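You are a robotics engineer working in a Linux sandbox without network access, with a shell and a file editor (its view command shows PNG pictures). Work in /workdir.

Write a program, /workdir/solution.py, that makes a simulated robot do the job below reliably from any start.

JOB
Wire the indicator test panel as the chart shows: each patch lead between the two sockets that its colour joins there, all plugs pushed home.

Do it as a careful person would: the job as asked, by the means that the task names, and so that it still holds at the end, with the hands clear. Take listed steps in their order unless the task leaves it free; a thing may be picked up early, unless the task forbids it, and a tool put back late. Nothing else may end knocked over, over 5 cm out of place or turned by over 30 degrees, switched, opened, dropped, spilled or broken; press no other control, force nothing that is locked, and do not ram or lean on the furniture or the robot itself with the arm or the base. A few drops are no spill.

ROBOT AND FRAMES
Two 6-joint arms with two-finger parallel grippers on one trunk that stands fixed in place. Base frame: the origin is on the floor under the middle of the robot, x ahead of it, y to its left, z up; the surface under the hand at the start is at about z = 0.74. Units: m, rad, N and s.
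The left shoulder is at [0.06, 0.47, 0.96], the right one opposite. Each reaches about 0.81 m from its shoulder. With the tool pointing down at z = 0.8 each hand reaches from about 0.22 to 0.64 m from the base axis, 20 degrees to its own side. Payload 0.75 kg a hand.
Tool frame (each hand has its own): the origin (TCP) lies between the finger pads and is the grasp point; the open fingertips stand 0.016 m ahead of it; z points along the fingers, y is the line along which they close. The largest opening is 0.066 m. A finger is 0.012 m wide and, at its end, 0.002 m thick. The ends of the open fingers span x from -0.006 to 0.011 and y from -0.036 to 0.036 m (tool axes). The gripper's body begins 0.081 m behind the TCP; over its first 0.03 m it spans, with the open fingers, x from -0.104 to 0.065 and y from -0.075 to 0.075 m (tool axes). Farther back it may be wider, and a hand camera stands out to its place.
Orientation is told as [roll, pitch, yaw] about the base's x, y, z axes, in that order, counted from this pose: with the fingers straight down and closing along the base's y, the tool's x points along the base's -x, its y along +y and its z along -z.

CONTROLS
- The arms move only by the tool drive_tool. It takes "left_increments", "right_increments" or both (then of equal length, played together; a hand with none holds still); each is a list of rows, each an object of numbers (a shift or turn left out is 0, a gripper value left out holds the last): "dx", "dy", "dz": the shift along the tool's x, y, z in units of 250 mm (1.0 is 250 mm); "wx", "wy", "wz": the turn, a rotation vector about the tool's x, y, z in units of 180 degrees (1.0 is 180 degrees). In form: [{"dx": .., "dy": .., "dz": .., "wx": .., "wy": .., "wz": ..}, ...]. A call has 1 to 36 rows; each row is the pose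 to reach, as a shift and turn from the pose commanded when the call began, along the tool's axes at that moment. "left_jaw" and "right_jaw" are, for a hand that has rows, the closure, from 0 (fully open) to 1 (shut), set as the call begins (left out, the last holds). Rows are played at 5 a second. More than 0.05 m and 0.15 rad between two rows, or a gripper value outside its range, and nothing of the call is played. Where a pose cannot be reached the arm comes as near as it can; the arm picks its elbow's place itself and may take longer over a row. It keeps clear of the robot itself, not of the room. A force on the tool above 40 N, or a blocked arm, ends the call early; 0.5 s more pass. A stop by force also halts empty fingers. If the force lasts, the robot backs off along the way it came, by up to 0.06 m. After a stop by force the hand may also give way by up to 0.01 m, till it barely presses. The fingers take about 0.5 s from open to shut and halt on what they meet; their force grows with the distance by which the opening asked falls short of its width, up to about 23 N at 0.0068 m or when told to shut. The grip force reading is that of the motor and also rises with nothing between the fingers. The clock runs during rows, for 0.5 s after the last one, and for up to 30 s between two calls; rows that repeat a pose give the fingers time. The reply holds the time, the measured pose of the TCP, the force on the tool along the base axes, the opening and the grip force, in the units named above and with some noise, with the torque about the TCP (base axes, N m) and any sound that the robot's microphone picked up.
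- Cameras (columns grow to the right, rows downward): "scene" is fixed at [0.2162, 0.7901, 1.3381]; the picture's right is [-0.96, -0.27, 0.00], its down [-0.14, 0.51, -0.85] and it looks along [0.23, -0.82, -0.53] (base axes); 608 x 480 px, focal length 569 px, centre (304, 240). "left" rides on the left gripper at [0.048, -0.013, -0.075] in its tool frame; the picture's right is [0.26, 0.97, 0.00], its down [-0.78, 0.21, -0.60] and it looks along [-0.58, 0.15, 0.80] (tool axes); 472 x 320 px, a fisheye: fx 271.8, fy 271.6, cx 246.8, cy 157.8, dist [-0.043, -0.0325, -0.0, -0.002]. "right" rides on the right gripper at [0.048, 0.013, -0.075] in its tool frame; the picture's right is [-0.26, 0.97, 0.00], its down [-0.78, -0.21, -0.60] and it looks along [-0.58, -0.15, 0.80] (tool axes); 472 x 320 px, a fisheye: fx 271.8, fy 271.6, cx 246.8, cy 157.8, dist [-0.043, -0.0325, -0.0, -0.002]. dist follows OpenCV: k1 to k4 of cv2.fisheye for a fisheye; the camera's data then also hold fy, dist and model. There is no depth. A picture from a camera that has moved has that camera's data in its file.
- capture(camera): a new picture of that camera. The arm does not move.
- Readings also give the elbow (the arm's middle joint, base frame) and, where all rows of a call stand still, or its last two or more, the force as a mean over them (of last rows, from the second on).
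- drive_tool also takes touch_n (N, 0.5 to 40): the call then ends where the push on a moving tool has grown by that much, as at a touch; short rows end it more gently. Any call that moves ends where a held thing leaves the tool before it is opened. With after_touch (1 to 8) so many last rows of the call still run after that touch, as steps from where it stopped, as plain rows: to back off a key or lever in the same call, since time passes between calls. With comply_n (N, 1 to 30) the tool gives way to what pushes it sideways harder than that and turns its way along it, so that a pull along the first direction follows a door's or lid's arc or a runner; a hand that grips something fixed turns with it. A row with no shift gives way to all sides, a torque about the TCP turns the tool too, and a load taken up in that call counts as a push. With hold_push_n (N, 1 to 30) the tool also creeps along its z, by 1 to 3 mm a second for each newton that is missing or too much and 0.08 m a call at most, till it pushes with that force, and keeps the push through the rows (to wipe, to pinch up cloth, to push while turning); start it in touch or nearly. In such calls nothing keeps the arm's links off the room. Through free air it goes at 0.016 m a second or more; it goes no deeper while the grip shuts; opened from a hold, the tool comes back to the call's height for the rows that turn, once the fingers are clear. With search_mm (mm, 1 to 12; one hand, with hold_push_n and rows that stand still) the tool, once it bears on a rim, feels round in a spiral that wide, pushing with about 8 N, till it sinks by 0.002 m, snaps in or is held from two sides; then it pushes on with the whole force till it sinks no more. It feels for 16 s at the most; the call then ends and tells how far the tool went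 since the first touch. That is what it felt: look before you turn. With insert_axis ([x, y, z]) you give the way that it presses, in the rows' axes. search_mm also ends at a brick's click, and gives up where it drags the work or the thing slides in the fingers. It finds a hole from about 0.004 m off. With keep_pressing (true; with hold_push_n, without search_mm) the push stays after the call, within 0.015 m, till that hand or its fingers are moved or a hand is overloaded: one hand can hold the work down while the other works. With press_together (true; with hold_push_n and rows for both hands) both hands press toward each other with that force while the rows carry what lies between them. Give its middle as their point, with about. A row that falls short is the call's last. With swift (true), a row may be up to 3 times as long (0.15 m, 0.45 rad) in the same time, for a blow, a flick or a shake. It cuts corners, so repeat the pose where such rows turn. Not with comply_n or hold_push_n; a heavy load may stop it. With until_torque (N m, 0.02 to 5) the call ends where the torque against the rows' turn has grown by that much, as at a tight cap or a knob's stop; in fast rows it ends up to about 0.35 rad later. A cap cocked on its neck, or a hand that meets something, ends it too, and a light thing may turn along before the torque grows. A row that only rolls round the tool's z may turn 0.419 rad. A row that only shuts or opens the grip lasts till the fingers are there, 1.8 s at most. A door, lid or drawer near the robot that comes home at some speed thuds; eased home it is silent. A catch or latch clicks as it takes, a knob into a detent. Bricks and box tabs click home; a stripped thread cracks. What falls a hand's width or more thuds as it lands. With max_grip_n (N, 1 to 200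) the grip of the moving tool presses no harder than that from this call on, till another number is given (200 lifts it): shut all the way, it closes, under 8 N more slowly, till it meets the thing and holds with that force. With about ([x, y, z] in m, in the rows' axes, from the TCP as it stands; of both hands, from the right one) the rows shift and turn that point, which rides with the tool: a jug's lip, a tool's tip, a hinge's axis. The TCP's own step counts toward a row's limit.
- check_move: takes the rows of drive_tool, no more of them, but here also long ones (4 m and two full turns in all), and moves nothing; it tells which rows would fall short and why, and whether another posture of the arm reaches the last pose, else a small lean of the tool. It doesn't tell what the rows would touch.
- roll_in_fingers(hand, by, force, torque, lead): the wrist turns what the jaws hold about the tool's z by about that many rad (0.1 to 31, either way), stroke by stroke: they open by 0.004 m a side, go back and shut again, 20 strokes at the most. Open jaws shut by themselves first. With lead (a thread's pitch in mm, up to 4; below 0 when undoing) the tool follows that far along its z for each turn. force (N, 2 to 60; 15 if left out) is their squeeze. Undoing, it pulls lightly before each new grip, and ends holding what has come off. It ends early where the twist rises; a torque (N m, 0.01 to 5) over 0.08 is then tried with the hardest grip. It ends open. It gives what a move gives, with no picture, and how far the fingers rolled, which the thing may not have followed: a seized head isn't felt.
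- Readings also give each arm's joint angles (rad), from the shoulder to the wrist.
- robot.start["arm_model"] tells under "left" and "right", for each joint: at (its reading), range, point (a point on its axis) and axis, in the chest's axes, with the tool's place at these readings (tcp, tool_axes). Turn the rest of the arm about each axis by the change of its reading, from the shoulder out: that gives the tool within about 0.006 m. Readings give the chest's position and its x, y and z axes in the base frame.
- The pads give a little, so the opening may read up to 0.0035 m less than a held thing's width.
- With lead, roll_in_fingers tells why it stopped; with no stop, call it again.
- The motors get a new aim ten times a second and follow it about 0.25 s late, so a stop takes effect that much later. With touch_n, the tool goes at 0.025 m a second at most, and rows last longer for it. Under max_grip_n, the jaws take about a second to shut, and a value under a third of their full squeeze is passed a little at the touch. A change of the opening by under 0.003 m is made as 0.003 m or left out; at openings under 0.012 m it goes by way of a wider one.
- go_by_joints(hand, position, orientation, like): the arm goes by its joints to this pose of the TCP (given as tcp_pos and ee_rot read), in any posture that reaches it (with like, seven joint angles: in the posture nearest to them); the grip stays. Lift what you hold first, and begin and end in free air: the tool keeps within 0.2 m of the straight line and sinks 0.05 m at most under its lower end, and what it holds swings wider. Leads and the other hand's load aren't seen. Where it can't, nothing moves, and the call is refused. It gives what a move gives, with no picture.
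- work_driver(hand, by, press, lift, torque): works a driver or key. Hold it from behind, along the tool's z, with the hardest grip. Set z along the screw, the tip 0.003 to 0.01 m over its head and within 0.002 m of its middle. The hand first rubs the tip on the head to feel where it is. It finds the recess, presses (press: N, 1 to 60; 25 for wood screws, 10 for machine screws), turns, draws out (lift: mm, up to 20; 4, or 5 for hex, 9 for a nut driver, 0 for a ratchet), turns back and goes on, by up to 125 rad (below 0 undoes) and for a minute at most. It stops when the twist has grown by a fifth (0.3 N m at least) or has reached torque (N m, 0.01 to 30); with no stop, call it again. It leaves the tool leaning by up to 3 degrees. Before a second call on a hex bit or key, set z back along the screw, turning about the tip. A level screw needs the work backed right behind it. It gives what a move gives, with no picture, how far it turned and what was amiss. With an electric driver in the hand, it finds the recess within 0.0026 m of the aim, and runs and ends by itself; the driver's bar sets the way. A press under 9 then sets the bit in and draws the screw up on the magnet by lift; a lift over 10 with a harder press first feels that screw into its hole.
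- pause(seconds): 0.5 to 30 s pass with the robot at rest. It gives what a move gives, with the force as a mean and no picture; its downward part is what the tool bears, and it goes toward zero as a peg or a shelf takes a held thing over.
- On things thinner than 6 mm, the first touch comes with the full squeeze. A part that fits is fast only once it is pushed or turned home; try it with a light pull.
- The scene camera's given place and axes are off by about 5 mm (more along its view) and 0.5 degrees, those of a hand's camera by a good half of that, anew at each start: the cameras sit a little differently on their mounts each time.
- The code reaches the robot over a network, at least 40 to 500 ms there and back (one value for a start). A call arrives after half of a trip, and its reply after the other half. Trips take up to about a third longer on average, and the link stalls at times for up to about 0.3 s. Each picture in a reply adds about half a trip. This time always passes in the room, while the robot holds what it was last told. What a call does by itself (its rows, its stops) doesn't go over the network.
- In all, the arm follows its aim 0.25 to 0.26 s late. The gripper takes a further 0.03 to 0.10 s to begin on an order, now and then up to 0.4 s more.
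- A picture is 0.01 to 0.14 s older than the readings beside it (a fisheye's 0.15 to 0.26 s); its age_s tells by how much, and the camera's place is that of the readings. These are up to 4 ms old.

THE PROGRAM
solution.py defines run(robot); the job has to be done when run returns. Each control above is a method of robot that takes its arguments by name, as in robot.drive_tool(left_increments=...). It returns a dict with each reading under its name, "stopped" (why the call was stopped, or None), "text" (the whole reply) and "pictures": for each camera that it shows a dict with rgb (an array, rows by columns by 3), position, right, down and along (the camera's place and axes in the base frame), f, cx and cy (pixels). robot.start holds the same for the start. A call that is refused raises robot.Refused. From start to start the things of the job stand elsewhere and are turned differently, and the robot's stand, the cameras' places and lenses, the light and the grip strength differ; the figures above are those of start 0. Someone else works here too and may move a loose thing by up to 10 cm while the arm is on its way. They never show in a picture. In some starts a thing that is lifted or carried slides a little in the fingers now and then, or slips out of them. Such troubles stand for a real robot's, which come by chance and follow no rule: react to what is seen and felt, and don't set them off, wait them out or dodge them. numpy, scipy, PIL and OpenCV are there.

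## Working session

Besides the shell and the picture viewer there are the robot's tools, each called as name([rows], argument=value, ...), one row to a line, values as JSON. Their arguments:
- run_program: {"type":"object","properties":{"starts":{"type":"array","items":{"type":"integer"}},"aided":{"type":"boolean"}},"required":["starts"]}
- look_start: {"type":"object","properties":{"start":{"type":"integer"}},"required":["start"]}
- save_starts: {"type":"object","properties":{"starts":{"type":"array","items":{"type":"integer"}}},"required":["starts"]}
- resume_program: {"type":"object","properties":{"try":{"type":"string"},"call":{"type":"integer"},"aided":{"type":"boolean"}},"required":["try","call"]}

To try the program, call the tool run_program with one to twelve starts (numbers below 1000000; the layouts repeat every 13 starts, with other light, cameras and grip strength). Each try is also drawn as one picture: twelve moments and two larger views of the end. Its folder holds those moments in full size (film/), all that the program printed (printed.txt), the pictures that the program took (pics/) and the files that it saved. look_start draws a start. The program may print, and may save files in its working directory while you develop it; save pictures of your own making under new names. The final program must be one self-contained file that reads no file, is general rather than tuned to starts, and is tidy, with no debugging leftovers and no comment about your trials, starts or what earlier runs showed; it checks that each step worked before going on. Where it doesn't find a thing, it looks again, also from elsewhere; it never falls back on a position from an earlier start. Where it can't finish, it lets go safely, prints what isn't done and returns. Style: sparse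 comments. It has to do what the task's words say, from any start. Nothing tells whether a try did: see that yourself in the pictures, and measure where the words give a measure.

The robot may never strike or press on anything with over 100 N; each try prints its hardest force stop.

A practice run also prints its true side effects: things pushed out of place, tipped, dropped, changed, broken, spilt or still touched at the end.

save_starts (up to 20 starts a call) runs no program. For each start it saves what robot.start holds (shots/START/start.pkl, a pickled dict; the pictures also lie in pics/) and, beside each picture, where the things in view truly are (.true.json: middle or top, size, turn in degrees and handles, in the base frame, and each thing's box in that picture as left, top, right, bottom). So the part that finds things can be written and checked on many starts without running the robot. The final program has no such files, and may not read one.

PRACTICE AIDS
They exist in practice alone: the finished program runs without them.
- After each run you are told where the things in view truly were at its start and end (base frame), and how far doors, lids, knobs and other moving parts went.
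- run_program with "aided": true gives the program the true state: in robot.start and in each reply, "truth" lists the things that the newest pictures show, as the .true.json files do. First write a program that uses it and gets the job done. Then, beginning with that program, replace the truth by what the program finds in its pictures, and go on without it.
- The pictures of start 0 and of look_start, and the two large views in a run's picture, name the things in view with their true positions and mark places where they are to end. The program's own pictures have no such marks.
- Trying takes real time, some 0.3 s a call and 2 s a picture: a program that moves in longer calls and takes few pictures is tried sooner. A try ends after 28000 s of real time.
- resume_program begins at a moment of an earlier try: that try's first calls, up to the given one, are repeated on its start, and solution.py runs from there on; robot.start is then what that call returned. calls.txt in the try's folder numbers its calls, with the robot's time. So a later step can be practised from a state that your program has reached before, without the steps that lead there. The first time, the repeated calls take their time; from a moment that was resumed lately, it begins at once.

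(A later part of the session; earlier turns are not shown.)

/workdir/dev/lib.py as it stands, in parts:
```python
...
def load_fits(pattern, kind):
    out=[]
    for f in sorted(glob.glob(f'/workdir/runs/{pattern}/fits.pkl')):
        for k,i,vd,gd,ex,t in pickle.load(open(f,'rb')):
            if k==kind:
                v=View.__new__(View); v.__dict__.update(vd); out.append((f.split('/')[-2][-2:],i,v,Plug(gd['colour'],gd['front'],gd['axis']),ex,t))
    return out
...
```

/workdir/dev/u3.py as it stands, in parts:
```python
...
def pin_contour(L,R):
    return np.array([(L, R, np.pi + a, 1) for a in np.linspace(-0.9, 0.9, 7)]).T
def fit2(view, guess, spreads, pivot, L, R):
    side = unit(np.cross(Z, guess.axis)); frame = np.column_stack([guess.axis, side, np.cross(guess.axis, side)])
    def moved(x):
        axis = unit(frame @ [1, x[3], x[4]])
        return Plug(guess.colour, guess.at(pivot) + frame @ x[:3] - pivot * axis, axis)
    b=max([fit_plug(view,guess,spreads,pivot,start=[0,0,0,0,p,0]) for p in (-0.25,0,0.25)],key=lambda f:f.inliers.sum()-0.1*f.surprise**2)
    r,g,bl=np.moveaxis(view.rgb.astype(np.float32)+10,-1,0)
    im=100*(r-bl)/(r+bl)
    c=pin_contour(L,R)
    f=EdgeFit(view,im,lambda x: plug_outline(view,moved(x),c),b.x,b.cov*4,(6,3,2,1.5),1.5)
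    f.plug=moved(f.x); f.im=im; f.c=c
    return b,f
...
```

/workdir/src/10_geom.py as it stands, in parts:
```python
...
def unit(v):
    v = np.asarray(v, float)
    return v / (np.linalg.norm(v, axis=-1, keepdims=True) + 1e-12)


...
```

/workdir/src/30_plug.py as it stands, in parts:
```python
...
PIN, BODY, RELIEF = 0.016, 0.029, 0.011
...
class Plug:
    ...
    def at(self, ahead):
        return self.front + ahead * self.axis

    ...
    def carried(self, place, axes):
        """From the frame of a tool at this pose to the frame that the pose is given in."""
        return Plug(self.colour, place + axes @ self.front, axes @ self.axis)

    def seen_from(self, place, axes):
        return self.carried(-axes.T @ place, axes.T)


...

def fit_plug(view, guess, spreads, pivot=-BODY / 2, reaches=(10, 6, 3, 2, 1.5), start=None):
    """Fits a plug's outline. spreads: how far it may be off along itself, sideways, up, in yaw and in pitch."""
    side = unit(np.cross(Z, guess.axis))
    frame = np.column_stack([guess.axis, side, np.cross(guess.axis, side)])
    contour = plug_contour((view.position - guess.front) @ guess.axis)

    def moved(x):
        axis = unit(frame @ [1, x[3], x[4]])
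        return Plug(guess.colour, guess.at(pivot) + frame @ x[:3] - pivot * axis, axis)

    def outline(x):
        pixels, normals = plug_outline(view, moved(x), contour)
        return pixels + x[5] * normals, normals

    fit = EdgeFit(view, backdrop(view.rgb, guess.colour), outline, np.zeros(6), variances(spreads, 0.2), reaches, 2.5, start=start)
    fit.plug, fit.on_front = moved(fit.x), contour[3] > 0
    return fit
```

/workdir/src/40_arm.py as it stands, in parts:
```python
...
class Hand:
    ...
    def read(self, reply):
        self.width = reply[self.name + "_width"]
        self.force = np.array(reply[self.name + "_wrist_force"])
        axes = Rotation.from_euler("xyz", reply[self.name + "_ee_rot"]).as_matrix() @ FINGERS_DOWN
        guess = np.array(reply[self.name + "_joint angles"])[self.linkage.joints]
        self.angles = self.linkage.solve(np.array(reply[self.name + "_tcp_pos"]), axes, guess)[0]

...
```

View /workdir/view/m.png

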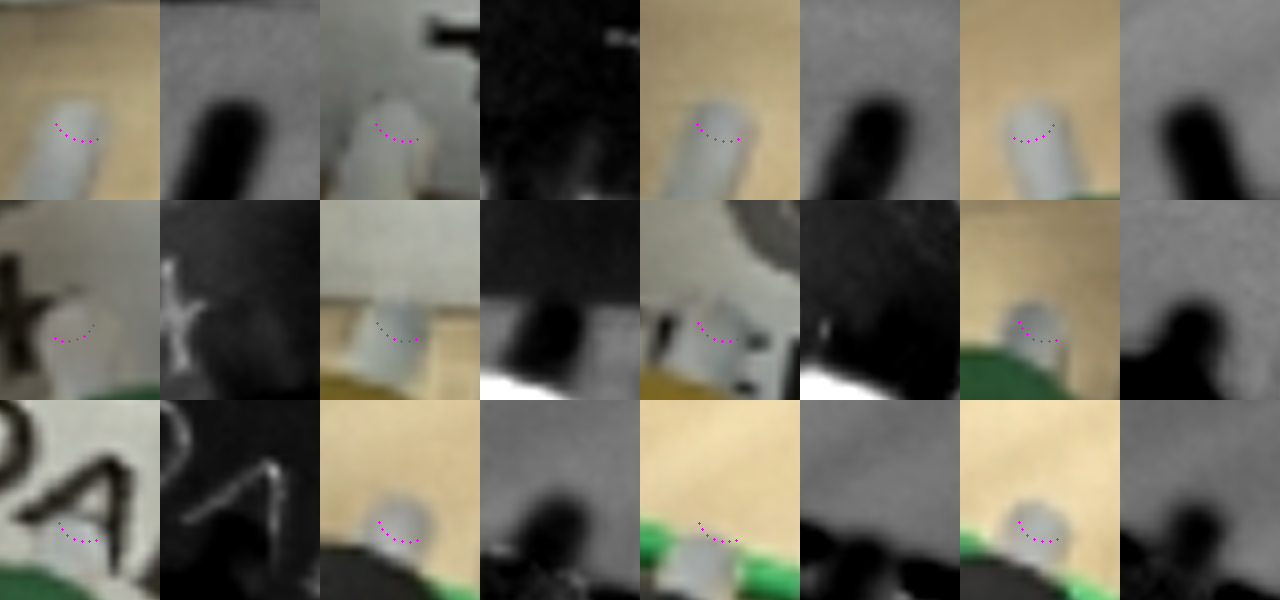

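```bash
cd /workdir; python3 - <<'E'
import re
p='src/30_plug.py'; s=open(p).read()
s=s.replace('reaches=(10, 6, 3, 2, 1.5), start=None):','reaches=(10, 6, 3, 2, 1.5), start=None, up=Z):').replace("    side = unit(np.cross(Z, guess.axis))\n    frame","    side = unit(np.cross(up, guess.axis))\n    frame")
open(p,'w').write(s)
p='dev/u3.py'; s=open(p).read()
s=s.replace('np.pi + a','a').replace('def fit2(view, guess, spreads, pivot, L, R):','def fit2(view, guess, spreads, pivot, L, R, up):').replace('np.cross(Z, guess.axis)','np.cross(up, guess.axis)').replace('start=[0,0,0,0,p,0])','start=[0,0,0,0,p,0],up=up)').replace('0.0017)','0.0017,-ex["pose"][1][:,2])')
open(p,'w').write(s)
E
python3 dev/u3.py
```

```text
('14', 'black') 47 ['1: -0.2 -0.1 (3/7)', '0: 1.9 -1.1 (7/7)']
('14', 'black') 81 ['0: 0.7 -1.1 (7/7)', '0: 1.1 -1.1 (7/7)']
('14', 'black') 115 ['1: 0.2 0.2 (0/7)', '0: 1.1 -1.1 (7/7)']
('14', 'black') 149 ['0: 0.4 -0.6 (7/7)', '0: 0.5 -0.8 (7/7)']
('14', 'yellow') 183 ['0: 2.2 -2.4 (7/7)', '0: 1.9 -2.7 (7/7)']
('14', 'green') 220 ['0: 1.2 -1.2 (7/7)']
('14', 'black') 251 ['1: 0.4 0.4 (0/7)', '0: 1.5 -1.3 (7/7)']
('14', 'black') 285 ['0: 0.7 -0.9 (7/7)', '0: 1.3 -2.0 (7/7)']
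('14', 'black') 319 ['0: 0.3 -0.9 (7/7)', '0: 1.7 -1.5 (7/7)']
('14', 'black') 353 ['0: 0.7 -0.3 (7/7)', '0: 0.6 -1.3 (7/7)']
('14', 'black') 387 ['0: 0.2 -1.5 (3/7)', '0: 1.2 -1.1 (7/7)']
('14', 'black') 421 ['0: 0.5 -1.5 (7/7)', '0: 0.6 -1.5 (7/7)']
('14', 'red') 455 ['0: 0.9 -1.0 (7/7)', '1: 0.0 0.0 (0/7)']
('14', 'black') 542 ['1: -0.5 -2.3 (7/7)', '0: 1.1 -1.2 (7/7)']
('14', 'black') 576 ['0: 0.8 0.8 (0/7)', '0: 1.3 -1.7 (7/7)']
('14', 'black') 610 ['0: 0.7 -1.6 (7/7)', '0: 1.2 -1.7 (7/7)']
('17', 'red') 47 ['0: 1.3 -1.2 (7/7)', '1: 0.5 0.5 (0/7)']
('17', 'black') 148 ['1: -0.3 -2.6 (7/7)', '1: 0.8 -1.9 (7/7)']
('17', 'green') 182 ['0: 1.2 -1.5 (7/7)', '0: -0.1 -0.7 (2/7)']
('17', 'yellow') 271 ['0: 1.3 -2.2 (4/7)', '1: 0.7 0.7 (0/7)']
('17', 'black') 373 ['1: 0.3 -1.5 (7/7)', '0: 2.1 -1.0 (7/7)']
('17', 'green') 407 ['-10: 1.9 -1.6 (7/7)', '-9: 3.8 0.6 (5/7)']
('17', 'red') 509 ['0: 0.5 -2.1 (6/7)', '1: 0.2 -0.8 (3/7)']
('17', 'black') 594 ['0: 1.6 1.6 (0/7)', '1: 0.8 0.8 (0/7)']
('17', 'black') 679 ['-1: 0.7 -3.4 (7/7)', '14: 0.5 -2.9 (7/7)']
('17', 'black') 713 ['-10: 1.2 -1.2 (7/7)', '-10: 2.7 -0.2 (7/7)']
('17', 'black') 747 ['-8: 3.4 -1.1 (6/7)', '-8: 2.9 -0.4 (7/7)']
('17', 'black') 781 ['-8: 1.7 -2.1 (7/7)', '-9: 2.1 -0.3 (7/7)']
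('17', 'black') 815 ['-7: 2.1 -1.6 (6/7)', '-6: 1.1 -0.8 (7/7)']
('17', 'black') 849 ['-8: 2.1 -0.6 (7/7)', '-6: 2.3 -0.7 (7/7)']
('17', 'black') 883 ['-8: 1.2 -0.7 (5/7)', '-7: 1.4 -1.1 (7/7)']
('17', 'black') 917 ['-6: 1.3 -0.6 (6/7)', '-5: 1.6 -0.9 (7/7)']
```

View /workdir/view/m.png

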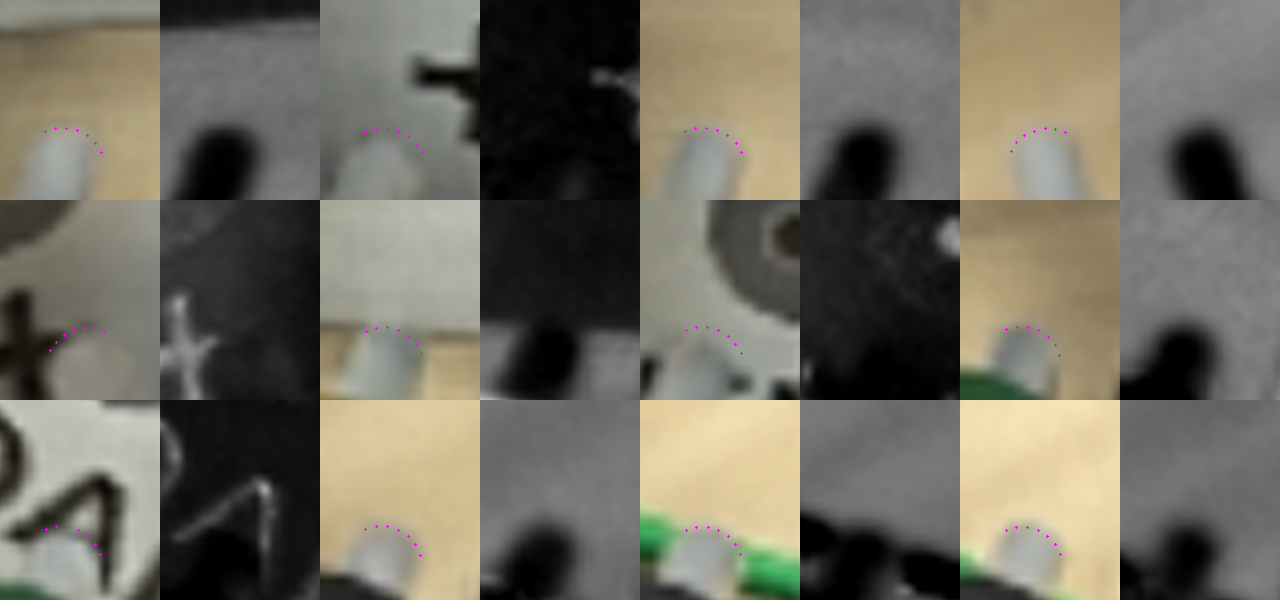

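```bash
cd /workdir; grep -E "feed" runs/011_start1[47]/dbg.txt | awk '$6>2 && $6<9' | cut -c15-80; python3 - <<'E'
s=open('/workdir/dev/u3.py').read().split("rows={}")[0]
exec(s)
H=load_fits('011*','held')
for key,first,near in (('17',47,76),('17',182,194),('17',271,299),('17',509,521),('17',594,606),('14',455,467)):
    a=[h for h in H if h[0]==key and h[1]==first][0]; n=min([h for h in H if h[0]==key],key=lambda h:abs(h[1]-near))
    old=fit_plug(n[2],n[3],(0.001,0.0007,0.001,0.02,0.06),-n[4]['back']).plug
    out=[]
    for L in (0.0003,0.0007):
      for sp in ((0.004,0.0007,0.002,0.03,0.2),(0.0015,0.0007,0.0012,0.02,0.15)):
        b,f=fit2(a[2],a[3],sp,-a[4]['back'],PIN-L,0.0017,-a[4]['pose'][1][:,2])
        new=f.plug.seen_from(*a[4]['pose']).carried(*n[4]['pose'])
        re=fit_plug(n[2],new,(0.0005,0.0005,0.0005,0.01,0.01),-n[4]['back']).plug
        out.append(((re.at(PIN)-old.at(PIN))*1000).round(1))
    print(key,first,a[3].colour,f.inliers.sum(),*out)
E
```

```text
17 47 red 7 [-0.5  0.1 -0.7] [-0.4  0.1 -0.7] [-0.3  0.1 -0.6] [-0.3  0.1 -0.6]
17 182 green 7 [-0.6 -0.1 -0.3] [-0.5 -0.1 -0.3] [-0.4 -0.  -0.2] [-0.3 -0.  -0.3]
17 271 yellow 5 [-1.6  0.2 -0.5] [-1.3  0.2 -0.6] [-1.3  0.1 -0.5] [-1.1  0.1 -0.5]
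17 509 red 6 [-0.6  0.1 -0.3] [-0.5  0.1 -0.3] [-0.3  0.1 -0.2] [-0.3  0.1 -0.2]
17 594 black 0 [ 0.2 -0.1 -0.1] [ 0.  -0.1 -0.2] [ 0.2 -0.1 -0.1] [ 0.  -0.1 -0.2]
14 455 red 7 [-0.6 -0.1 -0.2] [-0.5 -0.  -0.2] [-0.3 -0.  -0.1] [-0.3 -0.  -0.2]
```

```bash
cd /workdir; grep -E "  feed" runs/011_start1[47]/dbg.txt | awk '{for(i=1;i<=NF;i++) if($i=="depth" && $(i+1)>2 && $(i+1)<9) print}' | cut -c15-85; grep -E "  press|MOVE" runs/011_start17/dbg.txt | awk -F'[][]' '$2<345' | cut -c1-120
```

```text
14/dbg.txt:[470]   feed 5.0 depth 2.6013 off [-0.3  1.1] TRUE [-31.7 10
14/dbg.txt:[471]   feed 5.0 depth 4.6986 off [-0.2  0.8] TRUE [-29.7 10
14/dbg.txt:[472]   feed 5.0 depth 8.018 off [-0.1  0.9] TRUE [-26.7 103
17/dbg.txt:[81]   feed 7.5 depth 3.0018 off [0.1 0.9] TRUE [-20.8  97.8
17/dbg.txt:[82]   feed 7.5 depth 6.3895 off [0. 1.] TRUE [-17.8  97.8  
17/dbg.txt:[83]   feed 7.5 depth 8.6812 off [0.1 1.1] TRUE [-15.8  97.8
17/dbg.txt:[197]   feed 2.5 depth 2.8263 off [0.2 0.6] TRUE [ -21.8 -26
17/dbg.txt:[198]   feed 2.5 depth 4.1025 off [0.1 0.6] TRUE [ -20.8 -25
17/dbg.txt:[199]   feed 5.0 depth 4.5735 off [0.  0.6] TRUE [ -19.8 -25
17/dbg.txt:[200]   feed 7.5 depth 5.0747 off [0.1 0.5] TRUE [ -19.8 -25
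17/dbg.txt:[201]   feed 7.5 depth 6.2191 off [0.3 0.9] TRUE [ -17.8 -26
17/dbg.txt:[202]   feed 7.5 depth 7.8462 off [0.3 0.8] TRUE [ -16.8 -25
17/dbg.txt:[304]   feed 7.5 depth 4.6965 off [0.2 0.6] TRUE [-18.8 -47.
17/dbg.txt:[305]   feed 7.5 depth 8.3956 off [0.4 0.5] TRUE [-15.8 -46.
17/dbg.txt:[421]   feed 0.0 depth 2.809 off [0.4 0.2] TRUE [ -23.8 -115
17/dbg.txt:[422]   feed 2.5 depth 2.843 off [-0.1 -0.7] TRUE [ -23.8 -1
17/dbg.txt:[423]   feed 5.0 depth 2.9429 off [-0.2 -0.8] TRUE [ -23.8 -
17/dbg.txt:[424]   feed 7.5 depth 2.9316 off [-0.2 -0.7] TRUE [ -23.8 -
17/dbg.txt:[425]   feed 10.0 depth 2.9281 off [-0.1 -0.7] TRUE [ -23.8 
17/dbg.txt:[439]   feed 0.0 depth 2.0923 off [-0.3 -0.1] TRUE [ -23.8 -
17/dbg.txt:[440]   feed 2.5 depth 2.1514 off [-0.3 -0.2] TRUE [ -23.8 -
17/dbg.txt:[441]   feed 5.0 depth 2.3744 off [-0.2 -0.3] TRUE [ -23.8 -
17/dbg.txt:[442]   feed 7.5 depth 2.3481 off [-0.3 -0.3] TRUE [ -23.8 -
17/dbg.txt:[443]   feed 10.0 depth 2.4345 off [-0.4 -0.4] TRUE [ -23.8 
17/dbg.txt:[460]   feed 7.5 depth 2.0012 off [-1.5 -0.2] TRUE [ -24.8 -
17/dbg.txt:[461]   feed 10.0 depth 2.083 off [-1.6 -0.2] TRUE [ -24.8 -
17/dbg.txt:[525]   feed 5.0 depth 3.6752 off [-0.   0.1] TRUE [-19.8 24
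17/dbg.txt:[526]   feed 5.0 depth 5.9173 off [-0.1  0.3] TRUE [-17.8 24
17/dbg.txt:[527]   feed 5.0 depth 8.3896 off [0.  0.1] TRUE [-15.8 242.
17/dbg.txt:[611]   feed 7.5 depth 3.9874 off [0.2 1.1] TRUE [-19.8  29.
17/dbg.txt:[612]   feed 7.5 depth 7.9548 off [-0.  1.] TRUE [-15.8  29.
[35] MOVE left red [-106.   108.1] > 2 [-14.5 106.5] tilt/lean [15. -0. -0.] 0.013 False
[99]   press 3.0 miss [8.7 0.8 0.2] Fread 20.4375 TRUE [-12.8  97.8  40. ] 1 91
[101]   press 6.0 miss [ 8.8  1.1 -0.1] Fread 16.9729 TRUE [-12.8  97.8  40. ] 1 91
[103]   press 9.0 miss [ 8.9  1.  -0.1] Fread 17.6034 TRUE [-12.8  97.8  40. ] 1 91
[105]   press 12.0 miss [ 8.6  1.  -0. ] Fread 19.4281 TRUE [-12.8  97.8  40. ] 1 91
[107]   press 15.0 miss [8.6 0.9 0.2] Fread 22.4172 TRUE [-12.8  97.8  40. ] 1 91
[109]   press 18.0 miss [8.4 0.5 0.1] Fread 19.4615 TRUE [-12.8  97.8  40. ] 1 91
[111]   press 18.0 miss [ 2.6 -0.6 -1.5] Fread 20.5869 TRUE [-8.8 97.8 40. ] 0 89
[113]   press 21.0 miss [ 1.9 -0.1 -1.3] Fread 34.9231 TRUE [-8.8 97.8 40. ] 0 89
[115]   press 24.0 miss [ 2.2  0.3 -1.6] Fread 38.418 TRUE [-8.8 97.8 40. ] 1 89
[136] MOVE left black [-131.7  186.4] > None [-115.   80.] tilt/lean [15. -0. -0.] 0.013 False
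[170] MOVE right green [-118.4  -63.4] > 7 [ -14.5 -251.5] tilt/lean [20. 16.  0.] 0.013 False
[218]   press 3.0 miss [ 8.1 -1.2  0.9] Fread 18.0624 TRUE [ -13.8 -259.2   40. ] -1 91
[220]   press 6.0 miss [ 7.3 -0.6  0.5] Fread 13.5683 TRUE [ -13.8 -259.2   40. ] 0 90
[222]   press 9.0 miss [ 6.8 -0.5  0.1] Fread 17.2896 TRUE [ -13.8 -259.2   40. ] 0 90
[224]   press 12.0 miss [ 6.4 -0.6 -0.4] Fread 20.3108 TRUE [ -13.8 -259.2   40. ] -1 90
[226]   press 15.0 miss [ 6.3 -0.9 -0.6] Fread 28.1393 TRUE [ -13.8 -259.2   40. ] -1 90
[228]   press 18.0 miss [ 6.1 -1.  -0.6] Fread 16.905 TRUE [ -13.8 -259.2   40. ] -1 90
[230]   press 21.0 miss [ 5.7 -1.4 -0.5] Fread 25.3229 TRUE [ -13.8 -259.2   40. ] -1 90
[232]   press 24.0 miss [ 5.5 -1.4 -0.5] Fread 29.158 TRUE [ -13.8 -259.2   40. ] -1 90
[234]   press 27.0 miss [ 5.1 -1.5 -0.4] Fread 32.6452 TRUE [ -12.8 -259.2   40. ] -2 90
[236]   press 30.0 miss [ 5.1 -1.3 -0.2] Fread 30.0716 TRUE [ -12.8 -259.2   40. ] -2 90
[238]   press 33.0 miss [ 4.7 -1.4  0. ] Fread 27.0941 TRUE [ -12.8 -259.2   40. ] -2 90
[259] MOVE left yellow [-106.7 -136.5] > 4 [-14.5 -38.5] tilt/lean [25. -0. -0.] 0.013 False
[320]   press 3.0 miss [ 6.3 -0.8  1.2] Fread 21.2648 TRUE [-10.8 -46.2  40. ] 0 90
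[322]   press 6.0 miss [ 6.3 -0.6  1.1] Fread 20.8895 TRUE [-10.8 -47.2  40. ] 0 90
[324]   press 9.0 miss [ 6.4 -0.1  1. ] Fread 27.1857 TRUE [-10.8 -47.2  40. ] 1 89
[326]   press 12.0 miss [ 6.2 -0.   1. ] Fread 28.341 TRUE [-10.8 -47.2  40. ] 1 89
[328]   press 15.0 miss [6.2 0.1 0.9] Fread 14.9459 TRUE [-10.8 -47.2  40. ] 1 89
[330]   press 18.0 miss [6.3 0.3 1. ] Fread 28.0703 TRUE [-10.8 -47.2  40. ] 1 89
[332]   press 21.0 miss [6.  0.4 0.9] Fread 28.2195 TRUE [-10.8 -47.2  40. ] 1 89
[334]   press 24.0 miss [6.  0.7 0.9] Fread 25.5065 TRUE [-10.8 -47.2  40. ] 1 90
[336]   press 27.0 miss [6.1 0.8 0.9] Fread 26.0724 TRUE [-10.8 -47.2  40. ] 1 90
[338]   press 30.0 miss [5.7 0.8 1.1] Fread 20.3477 TRUE [-10.8 -47.2  40. ] 1 90
[340]   press 30.0 miss [1.7 0.4 1. ] Fread 24.3016 TRUE [ -8.8 -47.2  40. ] 1 89
```

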